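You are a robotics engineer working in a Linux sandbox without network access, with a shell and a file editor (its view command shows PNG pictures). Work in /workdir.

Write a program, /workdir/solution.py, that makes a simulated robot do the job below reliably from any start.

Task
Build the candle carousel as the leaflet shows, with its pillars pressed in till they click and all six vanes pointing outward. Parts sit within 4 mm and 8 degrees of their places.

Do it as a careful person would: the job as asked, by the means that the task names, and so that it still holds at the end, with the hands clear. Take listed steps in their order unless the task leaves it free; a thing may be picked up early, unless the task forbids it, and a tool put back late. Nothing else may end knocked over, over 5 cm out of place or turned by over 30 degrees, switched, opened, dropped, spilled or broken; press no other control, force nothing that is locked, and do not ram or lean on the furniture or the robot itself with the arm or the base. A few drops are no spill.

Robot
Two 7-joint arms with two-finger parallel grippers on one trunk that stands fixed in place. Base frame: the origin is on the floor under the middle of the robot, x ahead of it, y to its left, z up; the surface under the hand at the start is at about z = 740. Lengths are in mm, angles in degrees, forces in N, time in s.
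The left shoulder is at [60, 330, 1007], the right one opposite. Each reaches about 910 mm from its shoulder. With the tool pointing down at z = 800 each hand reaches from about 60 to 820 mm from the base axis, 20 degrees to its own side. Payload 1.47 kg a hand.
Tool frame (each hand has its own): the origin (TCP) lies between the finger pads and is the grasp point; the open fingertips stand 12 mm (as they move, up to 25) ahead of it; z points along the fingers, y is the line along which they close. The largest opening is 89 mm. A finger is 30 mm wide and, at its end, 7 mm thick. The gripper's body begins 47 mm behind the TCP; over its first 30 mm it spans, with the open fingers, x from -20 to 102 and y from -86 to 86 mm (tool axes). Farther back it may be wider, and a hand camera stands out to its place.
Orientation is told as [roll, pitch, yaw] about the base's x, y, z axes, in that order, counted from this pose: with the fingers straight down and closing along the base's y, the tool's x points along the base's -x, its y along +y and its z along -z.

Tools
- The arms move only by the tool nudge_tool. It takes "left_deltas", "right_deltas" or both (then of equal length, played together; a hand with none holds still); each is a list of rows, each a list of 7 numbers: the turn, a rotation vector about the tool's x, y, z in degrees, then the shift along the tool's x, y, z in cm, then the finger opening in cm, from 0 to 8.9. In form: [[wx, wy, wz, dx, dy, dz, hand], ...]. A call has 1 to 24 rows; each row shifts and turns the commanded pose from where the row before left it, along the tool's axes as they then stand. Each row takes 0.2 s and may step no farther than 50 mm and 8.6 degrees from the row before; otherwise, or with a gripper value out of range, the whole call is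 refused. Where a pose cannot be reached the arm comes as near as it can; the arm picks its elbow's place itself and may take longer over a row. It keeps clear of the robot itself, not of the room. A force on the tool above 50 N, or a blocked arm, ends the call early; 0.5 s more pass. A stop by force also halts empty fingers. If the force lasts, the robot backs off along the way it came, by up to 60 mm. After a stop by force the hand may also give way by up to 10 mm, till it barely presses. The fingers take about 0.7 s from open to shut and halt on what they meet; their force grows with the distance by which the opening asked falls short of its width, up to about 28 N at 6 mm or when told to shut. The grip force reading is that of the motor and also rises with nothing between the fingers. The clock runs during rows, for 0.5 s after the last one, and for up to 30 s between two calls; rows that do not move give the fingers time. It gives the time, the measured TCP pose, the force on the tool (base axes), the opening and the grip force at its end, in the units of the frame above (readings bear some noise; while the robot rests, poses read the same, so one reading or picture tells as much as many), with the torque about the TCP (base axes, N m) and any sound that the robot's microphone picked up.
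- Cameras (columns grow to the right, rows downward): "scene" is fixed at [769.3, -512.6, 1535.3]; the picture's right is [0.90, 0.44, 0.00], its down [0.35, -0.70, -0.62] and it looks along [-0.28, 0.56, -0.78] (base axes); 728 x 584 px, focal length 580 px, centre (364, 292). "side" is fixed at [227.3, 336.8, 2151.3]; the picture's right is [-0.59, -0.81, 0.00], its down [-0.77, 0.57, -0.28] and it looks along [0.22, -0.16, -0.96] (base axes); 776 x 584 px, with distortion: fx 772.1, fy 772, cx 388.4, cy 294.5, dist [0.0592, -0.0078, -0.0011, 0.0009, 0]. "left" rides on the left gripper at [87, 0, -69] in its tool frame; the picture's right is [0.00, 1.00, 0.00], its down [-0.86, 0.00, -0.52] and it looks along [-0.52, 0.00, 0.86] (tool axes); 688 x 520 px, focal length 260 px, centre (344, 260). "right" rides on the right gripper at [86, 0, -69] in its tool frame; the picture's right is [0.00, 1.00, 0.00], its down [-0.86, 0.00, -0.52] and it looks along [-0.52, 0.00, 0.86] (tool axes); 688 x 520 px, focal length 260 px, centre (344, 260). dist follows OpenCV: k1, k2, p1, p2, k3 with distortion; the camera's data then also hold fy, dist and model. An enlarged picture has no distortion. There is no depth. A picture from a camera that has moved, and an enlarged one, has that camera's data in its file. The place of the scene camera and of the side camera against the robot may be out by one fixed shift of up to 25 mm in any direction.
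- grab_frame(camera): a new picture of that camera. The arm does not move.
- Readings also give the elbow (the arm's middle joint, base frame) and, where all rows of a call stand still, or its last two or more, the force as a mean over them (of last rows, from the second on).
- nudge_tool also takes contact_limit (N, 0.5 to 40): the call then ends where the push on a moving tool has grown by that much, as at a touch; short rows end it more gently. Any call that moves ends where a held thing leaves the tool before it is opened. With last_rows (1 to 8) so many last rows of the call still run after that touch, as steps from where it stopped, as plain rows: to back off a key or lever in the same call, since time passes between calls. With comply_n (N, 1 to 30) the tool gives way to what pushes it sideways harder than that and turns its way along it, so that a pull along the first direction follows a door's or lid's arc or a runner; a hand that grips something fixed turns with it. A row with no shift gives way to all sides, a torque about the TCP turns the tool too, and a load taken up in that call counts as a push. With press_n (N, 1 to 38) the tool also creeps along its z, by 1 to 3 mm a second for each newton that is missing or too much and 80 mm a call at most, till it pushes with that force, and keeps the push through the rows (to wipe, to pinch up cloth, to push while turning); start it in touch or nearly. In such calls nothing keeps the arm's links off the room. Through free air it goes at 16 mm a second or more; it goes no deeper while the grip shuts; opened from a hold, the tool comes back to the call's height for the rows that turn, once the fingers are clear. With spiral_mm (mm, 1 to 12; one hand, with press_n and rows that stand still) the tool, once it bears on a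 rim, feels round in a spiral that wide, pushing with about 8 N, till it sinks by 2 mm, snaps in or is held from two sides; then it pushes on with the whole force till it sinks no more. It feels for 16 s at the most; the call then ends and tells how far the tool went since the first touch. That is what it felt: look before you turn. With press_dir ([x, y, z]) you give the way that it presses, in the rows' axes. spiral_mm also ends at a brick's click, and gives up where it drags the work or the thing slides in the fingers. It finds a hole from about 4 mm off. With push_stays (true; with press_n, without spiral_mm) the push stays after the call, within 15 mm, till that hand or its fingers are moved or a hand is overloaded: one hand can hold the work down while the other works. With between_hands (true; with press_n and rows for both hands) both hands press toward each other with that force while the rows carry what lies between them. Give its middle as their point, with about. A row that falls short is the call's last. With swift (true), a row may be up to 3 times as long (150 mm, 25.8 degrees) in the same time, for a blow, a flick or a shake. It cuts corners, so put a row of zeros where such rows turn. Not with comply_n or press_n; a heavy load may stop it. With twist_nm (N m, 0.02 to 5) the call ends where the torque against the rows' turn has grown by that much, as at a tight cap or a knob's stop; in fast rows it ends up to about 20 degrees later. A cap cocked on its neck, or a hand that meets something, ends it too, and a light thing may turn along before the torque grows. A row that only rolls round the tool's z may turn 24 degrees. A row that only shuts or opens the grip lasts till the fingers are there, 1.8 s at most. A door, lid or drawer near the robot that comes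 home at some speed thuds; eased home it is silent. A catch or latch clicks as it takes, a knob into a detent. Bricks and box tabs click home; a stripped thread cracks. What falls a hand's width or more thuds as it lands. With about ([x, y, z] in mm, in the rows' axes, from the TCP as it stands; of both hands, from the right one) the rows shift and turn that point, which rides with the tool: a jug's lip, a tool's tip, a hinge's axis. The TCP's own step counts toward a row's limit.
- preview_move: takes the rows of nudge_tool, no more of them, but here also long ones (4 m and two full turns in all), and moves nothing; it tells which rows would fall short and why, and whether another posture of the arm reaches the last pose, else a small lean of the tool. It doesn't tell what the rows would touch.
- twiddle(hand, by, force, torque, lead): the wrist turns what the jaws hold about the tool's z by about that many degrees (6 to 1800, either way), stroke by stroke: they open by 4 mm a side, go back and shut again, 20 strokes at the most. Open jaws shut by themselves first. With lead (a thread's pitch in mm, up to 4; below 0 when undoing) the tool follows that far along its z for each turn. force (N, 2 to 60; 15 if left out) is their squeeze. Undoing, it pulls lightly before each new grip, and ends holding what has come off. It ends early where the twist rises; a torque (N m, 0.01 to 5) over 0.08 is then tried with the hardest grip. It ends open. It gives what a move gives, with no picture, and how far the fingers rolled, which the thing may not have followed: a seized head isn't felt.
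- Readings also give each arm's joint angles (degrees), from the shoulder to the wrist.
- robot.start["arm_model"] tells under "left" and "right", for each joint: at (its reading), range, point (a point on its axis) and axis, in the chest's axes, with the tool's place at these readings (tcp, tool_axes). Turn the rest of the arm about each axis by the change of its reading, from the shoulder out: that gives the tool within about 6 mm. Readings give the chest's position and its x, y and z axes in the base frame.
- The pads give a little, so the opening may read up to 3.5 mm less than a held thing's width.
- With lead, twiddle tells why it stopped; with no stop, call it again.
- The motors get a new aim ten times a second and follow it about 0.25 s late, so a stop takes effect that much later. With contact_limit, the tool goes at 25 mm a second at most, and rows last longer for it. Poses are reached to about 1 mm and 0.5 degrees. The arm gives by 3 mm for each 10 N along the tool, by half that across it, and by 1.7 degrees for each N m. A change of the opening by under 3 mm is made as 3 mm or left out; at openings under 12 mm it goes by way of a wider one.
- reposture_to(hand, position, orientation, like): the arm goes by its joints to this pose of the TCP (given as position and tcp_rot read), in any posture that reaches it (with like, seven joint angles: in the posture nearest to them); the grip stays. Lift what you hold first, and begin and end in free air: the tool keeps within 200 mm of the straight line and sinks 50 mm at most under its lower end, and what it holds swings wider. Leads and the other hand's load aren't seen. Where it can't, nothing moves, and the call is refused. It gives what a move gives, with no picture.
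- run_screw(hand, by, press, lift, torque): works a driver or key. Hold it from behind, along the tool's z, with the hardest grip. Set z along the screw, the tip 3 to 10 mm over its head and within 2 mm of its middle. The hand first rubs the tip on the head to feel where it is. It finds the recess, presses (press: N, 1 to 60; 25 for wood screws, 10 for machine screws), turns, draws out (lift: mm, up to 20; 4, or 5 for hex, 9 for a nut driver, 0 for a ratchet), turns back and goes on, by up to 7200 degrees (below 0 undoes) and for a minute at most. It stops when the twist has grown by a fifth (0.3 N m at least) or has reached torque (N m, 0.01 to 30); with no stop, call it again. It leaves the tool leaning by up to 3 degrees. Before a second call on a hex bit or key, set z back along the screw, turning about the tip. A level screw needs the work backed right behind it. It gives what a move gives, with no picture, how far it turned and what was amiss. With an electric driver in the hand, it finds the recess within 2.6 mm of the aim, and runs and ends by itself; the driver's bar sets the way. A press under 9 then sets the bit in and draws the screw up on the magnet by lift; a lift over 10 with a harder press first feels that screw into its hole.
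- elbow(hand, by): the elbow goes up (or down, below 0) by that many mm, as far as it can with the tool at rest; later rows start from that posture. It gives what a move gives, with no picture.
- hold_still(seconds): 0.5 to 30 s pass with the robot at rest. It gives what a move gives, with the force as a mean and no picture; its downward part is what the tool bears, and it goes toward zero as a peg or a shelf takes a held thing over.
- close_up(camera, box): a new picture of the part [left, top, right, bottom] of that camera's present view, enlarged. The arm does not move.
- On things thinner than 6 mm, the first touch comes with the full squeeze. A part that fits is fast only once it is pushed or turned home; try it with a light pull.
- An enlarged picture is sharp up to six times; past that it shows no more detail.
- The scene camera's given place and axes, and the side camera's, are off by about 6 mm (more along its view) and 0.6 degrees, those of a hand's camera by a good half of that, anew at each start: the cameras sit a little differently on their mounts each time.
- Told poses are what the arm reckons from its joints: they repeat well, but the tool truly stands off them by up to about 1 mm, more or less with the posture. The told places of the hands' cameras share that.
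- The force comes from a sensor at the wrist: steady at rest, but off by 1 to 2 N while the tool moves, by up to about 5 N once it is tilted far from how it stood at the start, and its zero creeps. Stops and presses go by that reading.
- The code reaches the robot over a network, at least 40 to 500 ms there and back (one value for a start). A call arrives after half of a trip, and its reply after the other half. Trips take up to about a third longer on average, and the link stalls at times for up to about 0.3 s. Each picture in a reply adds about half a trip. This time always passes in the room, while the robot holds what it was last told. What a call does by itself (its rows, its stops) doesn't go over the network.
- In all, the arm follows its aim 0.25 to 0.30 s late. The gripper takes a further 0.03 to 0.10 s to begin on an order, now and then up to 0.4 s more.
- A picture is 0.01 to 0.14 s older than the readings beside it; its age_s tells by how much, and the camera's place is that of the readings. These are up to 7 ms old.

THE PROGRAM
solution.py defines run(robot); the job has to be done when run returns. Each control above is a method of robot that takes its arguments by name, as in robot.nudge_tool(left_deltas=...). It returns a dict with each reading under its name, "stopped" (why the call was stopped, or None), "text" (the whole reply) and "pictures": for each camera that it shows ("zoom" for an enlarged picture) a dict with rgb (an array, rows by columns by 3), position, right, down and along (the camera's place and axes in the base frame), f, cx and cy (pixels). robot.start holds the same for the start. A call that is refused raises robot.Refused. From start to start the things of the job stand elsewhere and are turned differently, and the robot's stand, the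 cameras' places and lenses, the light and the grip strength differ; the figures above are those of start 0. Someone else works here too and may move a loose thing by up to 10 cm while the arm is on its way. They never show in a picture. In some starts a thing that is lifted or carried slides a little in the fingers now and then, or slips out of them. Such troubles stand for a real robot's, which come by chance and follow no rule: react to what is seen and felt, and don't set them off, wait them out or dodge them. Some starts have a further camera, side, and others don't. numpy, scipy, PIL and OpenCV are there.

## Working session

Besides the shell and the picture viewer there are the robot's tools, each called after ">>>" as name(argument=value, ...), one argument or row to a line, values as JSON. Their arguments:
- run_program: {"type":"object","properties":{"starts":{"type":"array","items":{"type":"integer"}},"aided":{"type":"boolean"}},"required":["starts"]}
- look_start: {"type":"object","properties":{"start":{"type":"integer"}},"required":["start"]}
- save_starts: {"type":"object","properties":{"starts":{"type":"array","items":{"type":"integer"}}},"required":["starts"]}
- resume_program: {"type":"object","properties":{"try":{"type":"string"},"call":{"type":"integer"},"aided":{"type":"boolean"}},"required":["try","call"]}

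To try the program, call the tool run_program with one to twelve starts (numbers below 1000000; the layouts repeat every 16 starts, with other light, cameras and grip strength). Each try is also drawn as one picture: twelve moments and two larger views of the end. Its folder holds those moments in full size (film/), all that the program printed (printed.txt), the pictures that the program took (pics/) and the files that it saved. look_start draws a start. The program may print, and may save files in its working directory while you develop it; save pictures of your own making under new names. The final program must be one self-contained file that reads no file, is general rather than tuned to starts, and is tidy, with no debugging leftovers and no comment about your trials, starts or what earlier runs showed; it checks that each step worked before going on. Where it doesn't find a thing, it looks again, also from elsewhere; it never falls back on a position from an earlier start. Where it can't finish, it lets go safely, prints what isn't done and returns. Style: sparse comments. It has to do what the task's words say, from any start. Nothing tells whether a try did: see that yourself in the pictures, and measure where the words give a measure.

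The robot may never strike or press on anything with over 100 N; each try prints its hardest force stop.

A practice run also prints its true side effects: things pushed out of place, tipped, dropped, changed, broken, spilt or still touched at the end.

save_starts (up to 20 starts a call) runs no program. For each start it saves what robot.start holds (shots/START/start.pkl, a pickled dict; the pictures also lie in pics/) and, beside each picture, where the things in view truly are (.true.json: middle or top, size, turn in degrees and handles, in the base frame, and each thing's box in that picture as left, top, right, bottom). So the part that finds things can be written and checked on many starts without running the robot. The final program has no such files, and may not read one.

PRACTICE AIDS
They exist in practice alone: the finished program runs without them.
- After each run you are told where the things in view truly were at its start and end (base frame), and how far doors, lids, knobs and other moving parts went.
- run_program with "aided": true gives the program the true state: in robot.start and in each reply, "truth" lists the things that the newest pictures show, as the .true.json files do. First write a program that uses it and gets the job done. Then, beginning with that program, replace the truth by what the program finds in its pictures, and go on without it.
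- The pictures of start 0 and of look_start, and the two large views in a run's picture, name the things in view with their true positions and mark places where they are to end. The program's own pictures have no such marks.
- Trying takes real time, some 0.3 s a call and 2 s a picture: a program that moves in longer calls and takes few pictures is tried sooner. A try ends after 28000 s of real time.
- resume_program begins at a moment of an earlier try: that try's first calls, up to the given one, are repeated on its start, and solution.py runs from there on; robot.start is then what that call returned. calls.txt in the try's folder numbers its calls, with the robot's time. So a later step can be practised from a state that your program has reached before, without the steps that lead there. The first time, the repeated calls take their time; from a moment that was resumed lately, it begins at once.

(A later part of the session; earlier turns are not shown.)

View /workdir/v/a.png

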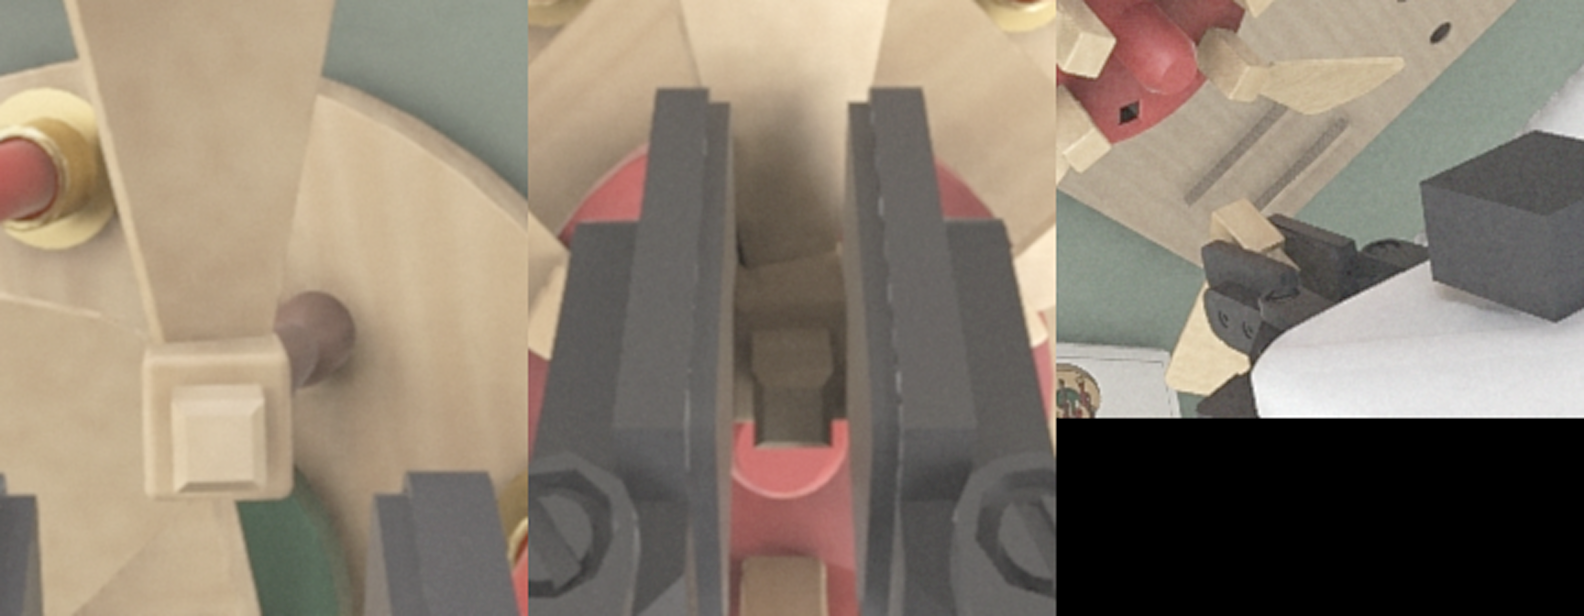

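View /workdir/v/b.png

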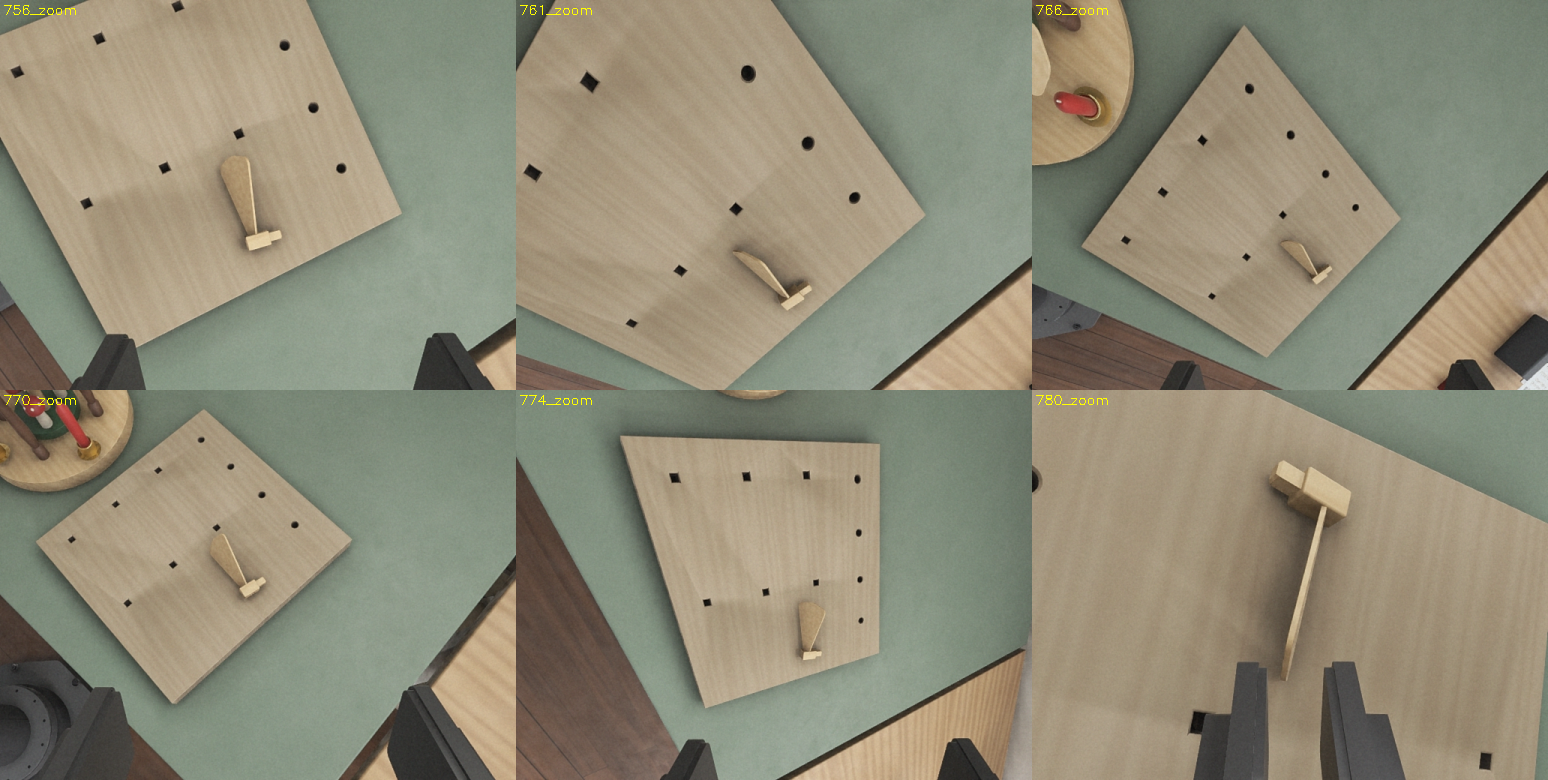

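```bash
cd /workdir; cat src/75_search.py; cat src/70_fit.py
```

```text
# ---------------------------------------------------------------- searching pictures for things

class Plan:
    """The pictures' colours as seen from above, laid on a level plane."""
    STEP = 4

    def __init__(self, pictures, height):
        xs, ys = np.arange(100, 1400, self.STEP), np.arange(-900, 950, self.STEP)
        self.points = grid(xs, ys, [height]).reshape(len(xs), len(ys), 3)
        total, weight = 0, 1e-9
        for picture in pictures:
            uv, depth = picture.project(self.points), (self.points - picture.camera[:3, 3]) @ picture.camera[:3, 2]
            clear = np.float32(1 - picture.fingers)
            share = np.all((uv > 0) & (uv < picture.size - 1), 2) * (depth > 50) * sample(clear, uv) * picture.f / norm(self.points - picture.camera[:3, 3], axis=2)
            total = total + share * picture.likeness(np.array([TABLE, WOOD, PAPER])[:, None, None], uv)
            weight = weight + share
        self.table, self.wood, self.paper = np.float32(total / weight)

    def bounds(self):
        patches = cv2.morphologyEx(np.uint8(self.table > 0.4), cv2.MORPH_OPEN, np.ones((7, 7)))
        _, labels, boxes, _ = cv2.connectedComponentsWithStats(patches)
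        green = self.points[(labels > 0) & (boxes[labels, 4] > 1200)][:, :2]
        if not len(green):
            raise Setback("the table was not seen")
        return np.percentile(green, 0.2, axis=0), np.percentile(green, 99.8, axis=0)

    def place(self, shape, world):
        """The base, a board or the leaflet, where its outline best parts its colour from the table's."""
        cells = grid(*[np.arange(-64, 65) * self.STEP] * 2, [shape.middle[2] - 8]).reshape(129, 129, 3)
        free = np.all((self.points[..., :2] > world.low + 80) & (self.points[..., :2] < world.high - 100), 2)
        for thing in world.all(BASE, BOARD) if shape is not LEAFLET else ():
            free &= norm((self.points - thing.middle)[..., :2], axis=2) > 215
        best = Thing(shape, None)
        for yaw in [0] if shape is BASE else np.arange(-45.0, 45, 3):
            local = cells @ turn(Z, yaw)
            out, edge = shape.pieces[0].outside(local), True
            if shape is LEAFLET:
                out, edge = np.maximum(-local[..., 0], np.abs(local[..., 1]) - 215), local[..., 0] < 25
            masks = edge & (out < 0), edge & (out < 0) & (out > -7), edge & (out > 3) & (out < 20)
            inside, rim, ring = (np.float32(mask / mask.sum()) for mask in masks)
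            own = self.paper if shape is LEAFLET else self.wood
            score = cv2.filter2D(own, -1, inside * (shape is not BOARD) + 0.3 * rim - 0.5 * ring)
            score = free * (score + cv2.filter2D(self.table, -1, ring - 0.5 * rim - 2 * inside))
            if score.max() > best.quality:
                at = self.points.reshape(-1, 3)[score.argmax()]
                best.pose, best.quality = upright((*at[:2], world.table + BASE_TOP * (shape is BASE)), yaw), score.max()
        return best


class Search:
    """Weighs poses of a shape by how much unexplained colour of the right kind they cover."""

    def __init__(self, shape, pictures, world):
        self.shape, self.pictures, self.world = shape, pictures, world
        self.relief, self.rng = world.relief(), np.random.default_rng(1)
        self.evidence = [self.weigh(picture) for picture in pictures]
        for thing in world.things:
            if thing.shape not in (BASE, BOARD, LEAFLET):
                self.explain(thing)

    @staticmethod
    def paler(picture, slab, plain):
        """How much paler each pixel is than the plain wood of the slab round it."""
        light = picture.tones() @ np.float32([0, -2, 1])
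        size = 2 * int(80 * picture.f / norm(slab.middle - picture.camera[:3, 3])) + 1
        for _ in range(3):
            mean = cv2.blur(light * plain, (size, size)) / (cv2.blur(np.float32(plain), (size, size)) + 1e-6)
            plain = plain & (light < mean + 0.09)
        return np.where(light > mean - 0.15, 2 * ramp(light - mean, 0.06, 0.2) - 1, -0.3)

    def weigh(self, picture):
        maps, world = 2 * np.float32(picture.colour_maps()) - 1, self.world
        maps[WOOD] *= 0.3
        for slab in world.all(BASE, BOARD):
            area = cv2.dilate(picture.cover(hulls([slab])[:1]), np.ones((3, 3))) > 0
            if area.any():
                maps[WHITE][area] -= max(np.median(maps[WHITE][area]) + 0.3, 0)
            if PALE in self.shape.colours:
                paler = self.paler(picture, slab, area & (maps[WOOD] > 0))
                # The shadows of what stands on the base make the rest of it seem pale.
                maps[PALE][area] = np.minimum(maps[PALE], paler)[area] * (0.3 if world.family(slab)[1:] else 1)
        ground = picture.ground(world.table)
        maps[BROWN:] *= np.all((ground > world.low + 4) & (ground < world.high - 4), 2)
        maps = np.maximum(maps, maps[np.unique(self.shape.colours)].max(0) - 1)
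        maps *= 1 - (picture.fingers | picture.cover(hulls(world.all(LEAFLET))))
        maps[:, [0, -1]] = maps[:, :, [0, -1]] = 0
        return maps

    def explain(self, thing):
        for picture, maps in zip(self.pictures, self.evidence):
            covered = cv2.dilate(picture.cover(hulls([thing])), np.ones((5, 5))) > 0
            maps[:, covered] = -0.15

    def read(self, i, colours, points):
        uv = np.rint(self.pictures[i].project(points)).clip(0, self.pictures[i].size - 1).astype(int)
        return self.evidence[i][colours, uv[..., 1], uv[..., 0]]

    def score(self, poses, count):
        """The area in square mm that speaks for each pose, less what speaks against it."""
        if len(poses) * count > 400000:
            return np.concatenate([self.score(half, count) for half in np.array_split(poses, 2)])
        skin, colours = self.shape.skin[:count], self.shape.colours[:count]
        points, total = apply(poses, skin[:, 0]), 0
        shown = points[..., 2] > self.relief(points) - 1
        for i, picture in enumerate(self.pictures):
            facing = unit(apply(inv(poses), picture.camera[:3, 3]) - self.shape.middle) @ skin[:, 1].T
            total = total + np.sum(np.maximum(facing, 0) * shown * self.read(i, colours, points), 1)
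        return total * self.shape.area / len(skin) / len(self.pictures)

    def guesses(self, centre, radius):
        shape, world, step = self.shape, self.world, max(3.5, self.shape.radius / 12)
        cells = grid(*(np.arange(max(c - radius, a - 10), min(c + radius, b + 10), step) for c, a, b in zip(centre, world.low, world.high)), [0])
        floor, poses = self.relief(cells), [np.zeros((0, 4, 4))]
        for rest in shape.rests:
            keys = cells + np.outer(floor + apply(rest, shape.key)[2], Z)
            spread = np.ptp(shape.pieces[0].vertices[:, 1]) * 0.3 * (shape is not VANE)
            around = keys + polar(spread, CUP_ANGLES)[:, None]
            votes = np.mean([self.read(i, shape.pieces[0].colour, around).clip(0, 1).mean(0) ** 0.3 for i in range(len(self.pictures))], 0) * 2 - 1
            best = np.argsort(-votes)[:min(2500, np.sum(votes > -0.3))]
            period = 360 if abs(rest[2, 2]) < 0.99 or shape.order == 1 else 360 / shape.order if shape is PLATE else 1
            for yaw in np.arange(-period / 2, period / 2, 12.0):
                r = turn(Z, yaw) @ rest[:3, :3]
                poses.append(pose(r, keys[best] - r @ shape.key))
        poses = np.concatenate(poses)
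        for count, keep in ((24, 12000), (100, 2500)):
            poses = poses[np.argsort(-self.score(poses, count))[:keep]] if len(poses) > keep else poses
        return poses

    def polish(self, at, shift, tilt, rounds):
        """Climbs to the best pose nearby by random steps."""
        best = at[None]
        for size in 0.72 ** np.arange(rounds):
            tries = best[self.rng.integers(len(best), size=20 * rounds)]
            steps, centres = self.rng.normal(size=(2, len(tries), 3)) * size, apply(tries, self.shape.middle)
            moves = pose(spin(steps[0] * tilt), centres + steps[1] * shift) @ pose(p=-centres)
            tries = np.concatenate([best, moves @ tries])
            best = tries[np.argsort(-self.score(tries, 260))[:5]]
        return best[0]

    def refine(self, at):
        """The thing as it would rest there, unless a pose free of the surface suits the pictures clearly better."""
        shape, step, found = self.shape, max(3.0, self.shape.radius / 15), []
        stages = (np.array([0.06, 0.06, 1]), 0.07, 0.9), (np.ones(3), 0, 0.75), (np.full(3, 2.5), -0.03, 0)
        for free, bonus, enough in stages:
            thing, shift = Thing(shape, at), step * np.array([1, 1, max(free[0], 0.15)])
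            tilt = 9 * free * min(1, 50 / shape.radius)
            thing.pose = self.polish(at, shift * (1, 1, min(free[0], 1.5)), tilt, 6 if free[0] <= 1 else 10)
            if shape is not PLATE:
                align_holes(thing, self.pictures, self.world, 3.0)
            thing.quality = fit([thing], self.pictures, self.world, shift, 7 * free, step) + bonus
            corners = apply(thing.pose, shape.sparse)
            # Only a part that stands upright can reach down into a hole.
            if thing.pose[2, 2] < 0.9:
                thing.quality -= 0.05 * max(self.relief(corners).min() - corners[:, 2].min() - 3, 0) + (not shape.may_lie(thing.pose))
            found.append(thing)
            if max(t.quality for t in found) > enough:
                break
        return max(found, key=lambda t: t.quality)

    def identify(self, poses, most):
        """The best thing that comes of a cluster of guesses, taken in order; `most` is the score of the first."""
        shape, tried = self.shape, []
        probes = apply(poses, shape.middle + shape.radius * 0.7 * np.array([Z, -Z, X] if shape.order == 1 else [Z, -Z]))
        left = np.ones(len(poses), bool)

        def merit(thing):
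            return thing.quality + 0.3 * self.score(thing.pose[None], 400)[0] / most + 0.15 * (thing.pose[2, 2] > -0.7)

        while left.any() and len(tried) < (7 if shape.order == 1 else 4) and not any(t.quality > 0.88 and t.pose[2, 2] > -0.5 for t in tried):
            tried.append(self.refine(poses[left.argmax()]))
            left &= norm(probes - probes[left.argmax()], axis=2).max(1) > 0.35 * shape.radius
        best = max(tried, key=merit)
        if best.pose[2, 2] < 0.98 and shape.may_lie(best.pose @ shape.turned_over):
            best = max(best, self.refine(best.pose @ shape.turned_over), key=merit)
        return best

    def find(self, count, centre, radius, least):
        poses, found, misses = self.guesses(centre, radius), [], 0
        while len(found) < count and len(poses) and misses < 4:
            scores = self.score(poses, 200)
            poses, scores = poses[np.argsort(-scores)], np.sort(scores)[::-1]
            if scores[0] < 0.025 * self.shape.area:
                break
            middles = apply(poses, self.shape.middle)
            near = norm(middles - middles[0], axis=1) < max(14, 0.45 * self.shape.radius)
            keys, likely = apply(poses, self.shape.key), scores > 0.45 * scores[0]
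            standing = np.flatnonzero(likely & (poses[:, 2, 2] > 0.99) & (norm(keys - keys[0], axis=1) < 14))
            best = self.identify(poses[np.r_[0, standing[:1], np.flatnonzero(near & likely)]], scores[0])
            if best.quality > least and self.score(best.pose[None], 400)[0] > 0.5 * scores[0]:
                found.append(best)
                self.world.things.append(best)
                self.explain(best)
            else:
                misses += 1
            poses = poses[~near]
        return found


# ---------------------------------------------------------------- fitting shapes to the edges in pictures

def outline(thing, picture, others, most=260):
    """The visible edge points of a thing: their rows in its shape, and which of them lie on its silhouette."""
    shape = thing.shape
    view = unit(apply(inv(thing.pose), picture.camera[:3, 3]) - shape.edges[:, 0])
    one, two = np.sum(shape.edges[:, 2] * view, 1), np.sum(shape.edges[:, 3] * view, 1)
    rim = one * two < 0
    rows = np.flatnonzero((rim | shape.crease & (np.minimum(one, two) > 0.12)) & (np.abs(np.sum(shape.edges[:, 1] * view, 1)) < 0.95))
    rows = np.r_[thinned(rows[~shape.mouth[rows]], most), rows[shape.mouth[rows]]]
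    rows = rows[picture.sees(apply(thing.pose, shape.edges[rows, 0] + np.outer(shape.mouth[rows], Z)), [thing] + others)]
    return rows, rim[rows]


class Matches:
    """For each outline point, the likeliest edge across it within about `reach` mm."""
    STEPS = np.arange(-12, 13)

    def __init__(self, thing, picture, rows, rim, reach):
        edges, r, eye = thing.shape.edges[rows], thing.pose[:3, :3], picture.camera[:3, 3]
        self.picture, self.rim, self.mouth, self.local = picture, rim, thing.shape.mouth[rows], edges[:, 0]
        self.points, tangent = apply(thing.pose, edges[:, 0]), edges[:, 1] @ r.T
        self.normals = unit(np.cross(tangent, self.points - eye))
        outward = np.where(self.mouth[:, None], np.cross(edges[:, 1], Z), edges[:, 2] + edges[:, 3]) @ r.T
        self.normals *= np.sign(np.sum(self.normals * outward, 1) + 1e-9)[:, None]
        uv = picture.project(self.points)
        along = unit(picture.project(self.points + 0.1 * tangent) - uv)
        self.across = along[:, ::-1] * (1, -1)
        scale = np.sum((picture.project(self.points + 0.1 * self.normals) - uv) * self.across, 1) * 10
        self.across *= np.sign(scale)[:, None]
        self.pixel = 1 / np.abs(scale)
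        width = np.maximum(reach / self.pixel, 1.3)
        step = np.maximum(width / 5, 0.6)
        line = uv[:, None] + self.across[:, None] * (self.STEPS * step[:, None])[..., None]
        level = int(np.clip(np.log2(np.median(step)) + 0.5, 0, 3))
        values = np.mean([sample(picture.blurred(level), line + along[:, None] * s * 2 ** level) for s in (-1.2, 0, 1.2)], 0)
        slope = norm(values[:, 2:] - values[:, :-2], axis=2) / (values[:, 1:-1].mean(2) + 25) / (2 * step[:, None]) * 2 ** level
        middle = slope[:, 1:-1]
        worth = np.where((middle >= slope[:, :-2]) & (middle > slope[:, 2:]), middle ** 2 / (middle ** 2 + 0.045 ** 2), 0)
        inward = line[:, 2:-2] - self.across[:, None] * 2.5 * 1.5 ** level
        worth *= np.where(rim[:, None], 0.25 + 0.75 * picture.likeness(thing.shape.edge_colours[rows][:, None], inward), 0.6)
        grey = values.max(2)
        worth *= np.where(self.mouth[:, None], 1.7 * np.clip(2.5 - 2.5 * grey[:, :-4] / (grey[:, 4:] + 1), 0, 1), 1)
        nearness = np.exp(-0.5 * (self.STEPS[2:-2] * (step / width)[:, None]) ** 2)
        i, k = np.arange(len(rows)), (worth * nearness).argmax(1)
        low, top, high = slope[i, k], slope[i, k + 1], slope[i, k + 2]
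        shift = (self.STEPS[k + 2] + np.clip(0.5 * (low - high) / np.minimum(low - 2 * top + high, -1e-9), -1, 1)) * step
        self.uv, self.error, self.worth = uv + self.across * shift[:, None], shift * self.pixel, worth[i, k]
        self.weight = self.worth / (1 + (shift / (0.6 * width)) ** 2) ** 2 * np.where(self.mouth, 2, 1)

    def hits(self):
        close = np.exp(-0.5 * (self.error / np.hypot(0.45, 0.9 * self.pixel)) ** 2)
        return (np.minimum(self.worth / 0.5, 1) * close)[self.rim | self.mouth]


def fit(things, pictures, world, shift, tilt, reach=2.0, frame=None, guess=0):
    """Moves the things as one to suit the pictures and returns the share of their outline that was found.

    `shift` and `tilt` are the expected errors along and about the axes of `frame`; `guess` is the start in these units.
    """
    frame = pose(p=things[0].middle) if frame is None else frame
    spread = np.r_[np.broadcast_to(shift, 3), np.radians(np.broadcast_to(tilt, 3))]
    starts, x = [inv(frame) @ thing.pose for thing in things], guess * spread

    def move():
        for thing, start in zip(things, starts):
            thing.pose = frame @ pose(spin(np.degrees(x[3:])), x[:3]) @ start

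    move()
    for i in range(int(np.log(reach / 0.35) / 0.33) + 4):
        near = max(reach * 0.72 ** i, 0.35)
        if i % 2 == 0:
            seen = [(t, p, *outline(t, p, [o for o in world.things if o is not t])) for t in things for p in pictures]
        found = [Matches(*entry, near) for entry in seen if len(entry[2]) > 5]
        # The seventh unknown lets all outlines seem a little too wide or too narrow.
        normal, pull = np.diag(np.r_[spread, 0.25] ** -2), np.r_[-x / spread ** 2, 0]
        for m in found:
            rates = np.c_[m.normals @ frame[:3, :3], np.cross(m.points - apply(frame, x[:3]), m.normals) @ frame[:3, :3], m.rim]
            weight = m.weight * 30 / max(len(rates), 80) / (0.15 ** 2 + (0.5 * m.pixel) ** 2 + (0.15 * near) ** 2)
            normal += (rates.T * weight) @ rates
            pull += (rates.T * weight) @ m.error
        x += np.linalg.solve(normal, pull)[:6]
        move()
    hits = [m.hits() for m in found]
    return sum(h.sum() for h in hits) / max(sum(map(len, hits)), 25)


def refit(things, pictures, world, shift, tilt, frame=None, good=0.7, tries=8):
    """Like fit, but while the outline is not found well it starts anew, allowing for errors three times as wide."""
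    frame = pose(p=things[0].middle) if frame is None else frame
    starts, rng = [thing.pose for thing in things], np.random.default_rng(2)
    best = fit(things, pictures, world, shift, tilt, 2.0, frame), [thing.pose for thing in things]
    wide = np.r_[np.broadcast_to(shift, 3), np.broadcast_to(tilt, 3)] * 3
    for i in range(tries):
        if best[0] < good:
            for thing, start in zip(things, starts):
                thing.pose = start
            guess = rng.normal(size=6) * 0.8 * (i > 0)
            quality = fit(things, pictures, world, wide[:3], wide[3:], 4.0, frame, guess) - 0.1
            if quality > best[0]:
                best = quality, [thing.pose for thing in things]
    for thing, at in zip(things, best[1]):
        thing.pose = at
    return best[0]


def register(picture, anchors, world):
    """Corrects the place from which a picture was taken by things whose poses are known."""
    poses = [thing.pose for thing in anchors]
    if fit(anchors, [picture], world, 0.8, 0.3, 3.0, picture.camera) > 0.4:
        picture.told = poses[0] @ inv(anchors[0].pose) @ picture.told
    for thing, at in zip(anchors, poses):
        thing.pose = at


def align_holes(thing, pictures, world, shift=0.0):
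    """Turns a thing about its own axis, and shifts it in its plane, till its holes lie on black spots."""
    shape, steps = thing.shape, np.arange(-shift, shift + 0.1, 1.5)
    holes = np.array([at for at in shape.holes if all(norm((at - t.seat[:3, 3])[:2]) > 2 for t in world.things if t.parent is thing)])
    if not len(holes):
        return
    half = 180 / shape.order if len(holes) == len(shape.holes) else 180
    moves = grid(steps, steps, [0], np.arange(-half, half, 1.0))
    poses, dark = thing.pose @ upright(moves[:, :3], moves[:, 3]), 0
    for picture in pictures:
        grey, blur = np.log(picture.blurred(0).max(2) + 4), 1.2 * picture.f / norm(thing.middle - picture.camera[:3, 3])
        before = hulls(t for t in world.things if t.middle[2] > thing.middle[2] + 10 and t.parent is not thing)
        face = np.median(sample(grey, picture.project(apply(poses[::7], holes))))
        spots = ramp(face - grey, 0.35, 0.9) * (1 - (picture.cover(before) | picture.fingers))
        uv = picture.project(apply(poses, holes)).reshape(len(steps) ** 2, -1, 2)
        dark = dark + sample(cv2.GaussianBlur(np.float32(spots), (0, 0), blur), uv).reshape(len(poses), -1).sum(1)
    if dark.max() > 0.4:
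        thing.pose = poses[np.argmax(dark * (1 - 0.2 * np.abs(moves[:, 3]) / 180))]


def align_rotor(rotor, pictures, world):
    """Turns a rotor till its holes and its load cover the parts of its face that are black or of the load's colours."""
    disc, family, angles = rotor.shape.pieces[0], world.family(rotor), np.arange(-180, 180, 2.0)
    marks = [apply(rotor.pose, at + polar(4.3, np.arange(0, 360, 45.0))) for at in rotor.shape.holes] + hulls(family[1:])
    before = [t for t in world.things if t not in family and t.middle[2] > apply(rotor.pose, disc.high)[2] and t.shape is not TURNTABLE]
    turns, scores = rotor.pose @ upright(np.zeros(3), angles) @ inv(rotor.pose), np.zeros(len(angles))
    for picture in pictures:
        hidden = picture.cover(hulls(before) + hulls([rotor])[1:]) | picture.fingers
        face = picture.cover([apply(rotor.pose, disc.vertices[disc.vertices[:, 2] > 6])]) > hidden
        if face.any():
            maps, grey = np.float32(picture.colour_maps()[:, face]), np.log(picture.blurred(0).max(2)[face] + 4)
            load = maps[[piece.colour for thing in family[1:] for piece in thing.shape.pieces]].max(0, initial=0)
            signs = np.maximum(load - maps[disc.colour], 2 * ramp(np.median(grey) - grey, 0.35, 0.9) - 1)
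            scores += [signs @ picture.cover([apply(t, points) for points in marks])[face] for t in turns]
    rotor.pose = turns[np.argmax(scores - 0.35 * np.ptp(scores) * np.minimum(np.abs(angles) / 30, 1))] @ rotor.pose


def fit_rotor(rotor, pictures, world):
    """Fits a rotor, which its load may have tipped to any side as far as its bearing allows."""
    height, play = (12, 2.5) if rotor.shape is HUB else (-5, 1.0)
    start, found = rotor.pose, []
    for lean in [np.zeros(3), *polar(2.5 / play, VANE_ANGLES)]:
        if not any(quality > 0.6 for quality, _ in found):
            rotor.pose = start
            quality = fit([rotor], pictures, world, (0.6, 0.6, 0.4), (play, play, 2), 2.5, start @ pose(p=height * Z), np.r_[0, 0, 0, lean])
            found.append((quality - 0.04 * bool(found), rotor.pose))
    quality, rotor.pose = max(found, key=lambda entry: entry[0])
    debug("rotor", rotor.shape.name, quality, (inv(start) @ rotor.pose)[:3, 3], rotvec((inv(start) @ rotor.pose)[:3, :3]), len(found))


def calibrate(base, pictures):
    """Finds how the hand cameras truly sit, and with them the base's place, from views of the base."""
    arms = list({picture.arm: None for picture in pictures})
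    for reach in (3.0, 1.0):
        found = []
        for picture in pictures:
            copy, others = Thing(BASE, base.pose), World()
            align_holes(copy, [picture], others, 18 * (reach > 1))
            if fit([copy], [picture], others, (reach, reach, 6), (0.7, 0.7, 2), reach) > 0.45:
                if found:
                    quarters = np.round(angle_about(Z, first, copy.pose[:3, 0]) / 90)
                    copy.pose = copy.pose @ upright(np.zeros(3), -90 * quarters)
                else:
                    first = copy.pose[:3, 0]
                found.append(Matches(copy, picture, *outline(copy, picture, []), 0.4))

        def lens(x, arm):
            own = x[4 + 6 * arms.index(arm):][:6]
            return pose(spin(own[3:]), own[:3])

        def errors(x):
            rows = [(x[2:3] - TABLE_Z - BASE_TOP) / 2, x[4:] / np.tile([4, 4, 4, 0.4, 0.4, 0.4], len(arms))]
            for m in found:
                uv = m.picture.project(apply(upright(x[:3], x[3]), m.local), m.picture.told @ lens(x, m.picture.arm))
                rows.append(np.sum((uv - m.uv) * m.across, 1) * m.pixel * np.sqrt(m.weight) * (np.abs(m.local[:, 2] + 1) < 1.5) * 2)
            return np.concatenate(rows)

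        if any(sum(m.picture.arm is arm for m in found) < 3 for arm in arms):
            raise Setback("too few good views of the base")
        x = least_squares(errors, np.r_[base.pose[:3, 3], heading(first), np.zeros(6 * len(arms))], loss="soft_l1").x
        base.pose = upright(x[:3], x[3])
        for arm in arms:
            arm.lens = lens(x, arm)
```

```bash
cd /workdir; cat src/20_parts.py; cat dev/rv.py; cat dev/t21.py
```

```text
# ---------------------------------------------------------------- the parts, as unions of convex pieces

RED, GREEN, BROWN, WOOD, PALE, WHITE, PAPER, TABLE, ANY = range(9)
TABLE_Z, BOARD_TOP, BASE_TOP, PILLAR_RING, CUP_RING = 740.0, 18.0, 20.0, 66.0, 88.0


class Piece:
    def __init__(self, vertices, colour=ANY):
        self.vertices, self.colour = np.asarray(vertices, float), colour
        self.hull = ConvexHull(self.vertices)
        self.planes = np.unique(self.hull.equations.round(4), axis=0)
        self.low, self.high = self.vertices.min(0), self.vertices.max(0)

    def outside(self, points):
        return (points @ self.planes[:, :3].T + self.planes[:, 3]).max(-1)

    def hides(self, eye, points):
        at_eye = self.planes[:, :3] @ eye + self.planes[:, 3]
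        rate = (points - eye) @ self.planes[:, :3].T
        t = -at_eye / np.where(np.abs(rate) < 1e-9, 1e-9, rate)
        return np.where(rate < 0, t, 0).max(1) < np.where(rate >= 0, t, 1).min(1).clip(max=1)

    def edges(self, spacing):
        """Rows of point, tangent and the normals of the two faces that meet there."""
        rows, normals = [], self.hull.equations[:, :3]
        for i, (face, others) in enumerate(zip(self.hull.simplices, self.hull.neighbors)):
            for k, j in enumerate(others):
                if i < j and normals[i] @ normals[j] < 0.9999:
                    a, b = self.vertices[np.delete(face, k)]
                    n = int(np.ceil(norm(b - a) / spacing))
                    rows += [[a + (b - a) * (s + 0.5) / n, unit(b - a), normals[i], normals[j]] for s in range(n)]
        return np.array(rows)

    def skin(self, spacing, rng):
        """Rows of point and normal, spread over the surface."""
        corners = self.vertices[self.hull.simplices]
        area = norm(np.cross(corners[:, 1] - corners[:, 0], corners[:, 2] - corners[:, 0]), axis=1) / 2
        faces = rng.choice(len(area), int(area.sum() / spacing ** 2) + 8, p=area / area.sum())
        points = np.einsum("nk,nkj->nj", rng.dirichlet(np.ones(3), len(faces)), corners[faces])
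        return np.stack([points, self.hull.equations[faces, :3]], 1)


def lathe(profile, colour=ANY, at=(0, 0, 0), sides=32):
    return Piece(np.concatenate([polar(r, np.arange(sides) * 360 / sides, z) for r, z in profile]) + at, colour)


def block(xs, ys, zs, colour=ANY):
    return Piece(grid(xs, ys, zs), colour)


def hole(centre, radius, square_at=None):
    """Edge rows for the dark mouth of a hole in a face that looks up."""
    if square_at is None:
        a = np.arange(0, 360, 20.0)
        points = polar(radius, a)
    else:
        a = np.repeat(np.arange(4) * 90.0, 4) + square_at
        points = polar(radius, a) + polar(radius, a + 90) * np.tile([-0.66, -0.22, 0.22, 0.66], 4)[:, None]
    up = np.tile(Z, (len(a), 1))
    return np.stack([points + centre, polar(1, a + 90), up, up], 1)


class Shape:
    """A part. Its z axis points up when it is in place; `order` is its symmetry about z (0: round).

    The first piece is the one to search for. `seats` are poses over a surface that it has besides lying on it.
    """

    def __init__(self, name, pieces, holes=(), order=0, spacing=1.5, seats=(), lies=20.0):
        self.name, self.pieces, self.order = name, pieces, order
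        rng = np.random.default_rng(0)
        edges, skin, colours = [], [], []
        for piece in pieces:
            rest = [other for other in pieces if other is not piece]
            e, s = piece.edges(spacing), piece.skin(spacing, rng)
            for other in rest:
                least = (0.05 if other.colour == piece.colour else -0.05) - (e[:, 1, 2] ** 2 > 0.5) * 0.04
                e = e[other.outside(e[:, 0]) > least]
                s = s[other.outside(s[:, 0]) > 0.05]
            edges.append(e)
            skin.append(s)
            colours += [piece.colour] * len(s)
        self.edges = np.concatenate(edges + list(holes))
        self.mouth = np.arange(len(self.edges)) >= sum(map(len, edges))
        self.edge_colours = np.repeat([piece.colour for piece in pieces] + [ANY], [*map(len, edges), self.mouth.sum()])
        self.crease = self.mouth | (np.sum(self.edges[:, 2] * self.edges[:, 3], 1) < 0.8)
        mixed = rng.permutation(len(colours))
        mixed = mixed[np.array(colours)[mixed] != ANY]
        self.skin, self.colours = np.concatenate(skin)[mixed], np.array(colours)[mixed]
        self.area = len(mixed) * spacing ** 2
        self.holes = np.array([rows[:, 0].mean(0) for rows in holes]).reshape(-1, 3)
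        self.key = skin[0][:, 0].mean(0)
        self.corners = np.concatenate([piece.vertices for piece in pieces])
        self.middle = (self.corners.min(0) + self.corners.max(0)) / 2
        self.radius = norm(self.corners - self.middle, axis=1).max()
        self.foot, self.top = self.corners[:, 2].min() * Z, self.corners[:, 2].max() * Z
        points = np.concatenate([self.corners, self.edges[~self.mouth, 0]])
        self.cloud = points[np.unique(points // 1.5, axis=0, return_index=True)[1]]
        _, first, self.cell = np.unique(self.cloud // 7, axis=0, return_index=True, return_inverse=True)
        self.sparse = self.cloud[first]
        self.lying = [rest for rest in self.stable_poses(np.concatenate(skin)[:, 0].mean(0))
                      if apply(rest, self.middle)[2] < lies and self.may_lie(rest)]
        self.turned_over = pose(turn(X, 180.0), 2 * self.key * (0, 1, 1))
        propped = [shifted(rest, 13 * Z) for rest in self.lying if order == 0 and abs(rest[2, 2]) < 0.5]
        self.rests = np.array([*seats, *self.lying, *propped])

    def may_lie(self, at):
        """Discs are not looked for upside down, as their outline alone would always fit."""
        return self.order < 2 or at[2, 2] > -0.65

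    def distance(self, points, far):
        """From points to the surface, up to `far` and never overrated."""
        best = np.full(points.shape[:-1], far, float)
        for piece in self.pieces:
            rough = norm(np.maximum(np.maximum(piece.low - points, points - piece.high), 0), axis=-1)
            close = rough < best
            exact = piece.outside(points[close])
            best[close] = np.minimum(best[close], np.where(exact > 0, np.maximum(exact, rough[close]), exact))
        return best

    def stable_poses(self, centre):
        hull, found = ConvexHull(self.corners), {}
        for face, plane in zip(hull.simplices, hull.equations):
            shares = np.linalg.solve((self.corners[face] - centre).T + 1e-9 * np.eye(3), plane[:3])
            if shares.min() > -0.12 * shares.sum():
                name = tuple(np.round(plane[:3] * 4)) if self.order == 1 else round(between(plane[:3], Z) / 8)
                found[name] = pose(swing(plane[:3], -Z), -plane[3] * Z)
        return list(found.values())


def blade():
    half = [(5.0, 5.0), (61.5, 19.6), (64.2, 19.8), (66.5, 18.7), (67.9, 16.6), (70.4, 6.0), (70.9, 0.0)]
    flat = [(x, side * y, z) for x, y in half for side in (-1, 1) for z in (-1, 1)]
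    return Piece(apply(BLADE, flat), PALE)


BLADE = pose(turn(X, 30.0), (0, 0, 11.5))
PILLAR_ANGLES, CUP_ANGLES = 45.0 + 90 * np.arange(4), 90.0 * np.arange(4)
TOADSTOOL_ANGLES, VANE_ANGLES = 120.0 * np.arange(3), 60.0 * np.arange(6)
SEATED = [np.eye(4)]

BASE = Shape(
    "base",
    [lathe([(107, -BASE_TOP), (108, 1 - BASE_TOP), (108, -0.8), (107.2, 0)], WOOD, sides=48)]
    + [lathe(profile, ANY, at, 24) for at in polar(CUP_RING, CUP_ANGLES)
       for profile in ([(16, 0), (16, 2)], [(10.5, 2), (10.5, 16)])],
    [hole(at, 3.95) for at in polar(PILLAR_RING, PILLAR_ANGLES, -1)] + [hole(-Z, 3.0)],
    order=4, spacing=3.0, seats=[pose(p=BASE_TOP * Z)], lies=0)
TURNTABLE = Shape(
    "turntable",
    [lathe([(43, 0), (43, 11.5), (42.5, 12)], GREEN), lathe([(7, 12), (7, 61), (4, 66)], WOOD),
     lathe([(2.5, 66), (2.5, 144.3), (1.8, 145)], sides=16), lathe([(1.8, -16), (2.5, -15.3), (2.5, 0)], sides=16)],
    [hole(at, 3.9) for at in polar(29, TOADSTOOL_ANGLES, 11)],
    order=3, seats=SEATED, lies=78)
TOADSTOOL = Shape(
    "toadstool",
    [lathe([(12, 23.8), (12, 28.3), (9.8, 33.3), (5, 38.2)], RED), lathe([(7.5, 0), (5.6, 23.8)], WHITE),
     lathe([(2.8, -8.7), (3.5, -8), (3.5, 0)], WOOD, sides=16)],
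    spacing=1.0, seats=SEATED, lies=30)
PILLAR = Shape(
    "pillar",
    [lathe([(5.5, 18), (7.2, 42), (5.3, 87)], BROWN), lathe([(8, 0), (8, 14), (5.5, 18)], BROWN),
     lathe([(5.3, 87), (8, 92), (8, 105)], BROWN), lathe([(3.6, 105), (3.6, 115.5), (2.2, 117)], WOOD, sides=16),
     lathe([(2.8, -12), (3.6, -11), (3.6, 0)], WOOD, sides=16)],
    seats=SEATED)
PLATE = Shape(
    "top plate",
    [Piece([turn(Z, a) @ (64, y, z) for a in CUP_ANGLES for y in (-46, 46) for z in (0, 8)], PALE),
     lathe([(12, 8), (12, 22)], BROWN)],
    [hole(at, 4.3) for at in polar(PILLAR_RING, PILLAR_ANGLES, 8)] + [hole(22 * Z, 3.5)],
    order=4, spacing=2.0, seats=[pose(p=8 * Z)])
CANDLE = Shape(
    "candle",
    [lathe([(6.2, 0), (6.9, 1), (6.9, 66), (2, 74)], RED), lathe([(0.55, 74), (0.55, 79)], sides=8)],
    seats=[pose(p=-16 * Z)], lies=45)
HUB = Shape(
    "hub",
    [lathe([(41, 0), (41, 11.5), (40.5, 12)], RED), lathe([(9, 12), (9, 29), (6, 33)], RED)],
    [hole(polar(30, a, 11), 3.8, a) for a in VANE_ANGLES],
    order=6)
VANE = Shape(
    "vane",
    [blade(), block((-5.9, 5.9), (-5.9, 5.9), (0, 19.9), PALE), block((-3.5, 3.5), (-3.5, 3.5), (-10.7, 0), PALE)],
    order=1, spacing=1.0, seats=SEATED + [pose(turn(X, flip), 1.5 * Z) @ inv(BLADE) for flip in (0, 180)])
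BOARD = Shape(
    "board", [block((-140, 140), (-135, 135), (0, BOARD_TOP), WOOD)],
    order=2, spacing=4.0, seats=SEATED, lies=0)
LEAFLET = Shape(
    "leaflet", [Piece(grid((0, 304), (-215, 215), (-3, 0)) @ turn(Y, -60.0).T, PAPER)],
    order=1, spacing=6.0, seats=SEATED, lies=0)
CLUTTER = Shape(
    "things on a board", [block((-150, 150), (-150, 150), (0, 160), WOOD)],
    order=2, spacing=20.0, seats=SEATED, lies=0)
"""Replay helper for job runs: R=Run(13,10); p=R.pic(22); w=R.world(22,'after')"""
import pickle,glob,sys,time,os
sys.path.insert(0,'/workdir/dev')
from sol import *
import sol
from dv import hcat,vcat
from data import draw, rect
np.set_printoptions(suppress=True,precision=2,linewidth=170)
SH={s.name:s for s in (BASE,TURNTABLE,TOADSTOOL,PILLAR,PLATE,CANDLE,HUB,VANE,BOARD,LEAFLET,CLUTTER)}
class Run:
    def __init__(s,n,start):
        s.d='/workdir/runs/%03d_start%d'%(n,start); s.R=pickle.load(open(s.d+'/rec.pkl','rb'))
        class Rb: Refused=KeyError; start=s.R['start']
        s.job=Job(Rb); s.w=s.job.world; s.w.low,s.w.high=s.R['bounds']; s.arms={a.side:a for a in s.job.arms}
        s.files=sorted((f for f in glob.glob(s.d+'/pics/*.png') if not f.split('/')[-1].startswith('000')),key=lambda f:int(f.split('/')[-1].split('_')[0]))
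        for k,a in s.arms.items(): a.lens=s.R['lens'][k]
        s.log=s.R['log']
    def pic(s,i):
        e=s.R['shots'][i]; a=s.arms[e['side']]; a.tool,a.width=e['tool'],e['width']; a.other.tool,a.other.width=e['other']
        a.tint=next(x['tint'] for x in s.R['shots'][::-1] if x['side']==a.side)
        p=Picture(dict(e['shot'],rgb=cv2.imread(s.files[i])[...,::-1].copy()),a); p.entry=e; return p
    def world(s,i,when='after'):
        st=s.R['end'] if i is None else s.R['shots'][i].get(when) or s.R['shots'][i]['before']
        th=[Thing(SH[n],p) for n,p,*_ in st]
        for a in s.arms.values(): a.held=None
        for t,(n,p,par,seat,hand) in zip(th,st):
            t.parent=None if par is None else th[par]; t.seat=seat; t.hand=hand and s.arms[hand]
            if hand and i is not None:
                a=t.hand; a.held=t; e=s.R['shots'][i]; a.hold=inv(e['tool'] if e['side']==hand else e['other'][0])@p
        s.w.things=th; s.job.eyes.base=s.w.all(BASE)[0]; s.job.eyes.height=s.job.eyes.base.pose[2,3]; return s.w
    def show(s,i,k=1,when='after',box=None,plain=False):
        p=s.pic(i); w=s.world(i,when)
        im=draw(p,[] if plain else [t for t in w.things if t.shape is not LEAFLET],w,k,box(w) if callable(box) else box)
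        cv2.putText(im,str(i),(4,16),0,.5,(0,255,255),1); return im
def held(w,m=25): 
    t=next(t for t in w.things if t.hand); v=apply(t.pose,t.shape.sparse); return np.r_[v,v-m*Z]
if __name__=='__main__':
    r=Run(int(sys.argv[1]),int(sys.argv[2])); ims=[r.show(int(a.rstrip('pb')),1,'before' if 'b' in a else 'after',plain='p' in a) for a in sys.argv[3:]]
    cv2.imwrite('/workdir/v/a.png',vcat([hcat(ims[i:i+2]) for i in range(0,len(ims),2)]))
"""replays the part search on the surveys of job runs: t21.py [glob]"""
from rv import *
from data import NAME
import json
from multiprocessing import Pool
def one(d):
    cv2.setNumThreads(1); s=int(d.split('start')[1]); r=Run(int(d.split('/')[-1][:3]),s)
    n=next(i for i,e in enumerate(r.R['shots']) if any(t[0]=='vane' for t in e['before']))
    w=r.world(n,'before'); old=[t for t in w.things if t.shape in NAME]; w.things=[t for t in w.things if t not in old]
    first=next(i for i in range(2,n) if r.R['shots'][i]['side']=='right')
    L,Rb=sorted(w.all(BOARD),key=lambda t:-t.middle[1])
    areas=[(L.middle,[r.pic(i) for i in (0,first-3,first-2,first-1)]),(Rb.middle,[r.pic(i) for i in (1,n-3,n-2,n-1)])]
    for _,ps in areas:
        for p in ps: register(p,w.all(BASE,BOARD),w)
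    t0=time.time(); r.job.eyes.find_parts(areas); line='%s %.0fs'%(d[-11:],time.time()-t0)
    tr=json.load(open('/workdir/shots/%d/pics/000_scene.true.json'%(s%16)))['things']
    for sh,name in NAME.items():
        f=w.all(sh); line+=' | %s%s'%(name[:2],'' if len(f)==len(STEP_OF[sh].seats) else ' COUNT %d'%len(f))+' %d'%(100*min([t.quality for t in f]+[9]))
        for t in f:
            ks=[k for k in tr if name in k['name']]
            if ks:
                k=min(ks,key=lambda k:norm(k['centre']-t.middle)); e=norm(k['centre']-t.middle); dt=between(t.pose[:3,2],Z)-k['tilt']
                if (e>4 or abs(dt)>6) and not (sh is CANDLE and e>40 and abs(dt)<6): line+='(e%.0f t%.0f/%d)'%(e,between(t.pose[:3,2],Z),k['tilt'])
            elif t.pose[2,2]<.99: line+='(t%.0f)'%between(t.pose[:3,2],Z)
    return line
if __name__=='__main__':
    with Pool(2) as P:
        for l in P.imap(one,[d for d in sorted(glob.glob('/workdir/runs/'+(sys.argv[1:] or ['01[678]'])[0]+'_*')) if os.path.exists(d+'/rec.pkl')]): print(l,flush=True)
```

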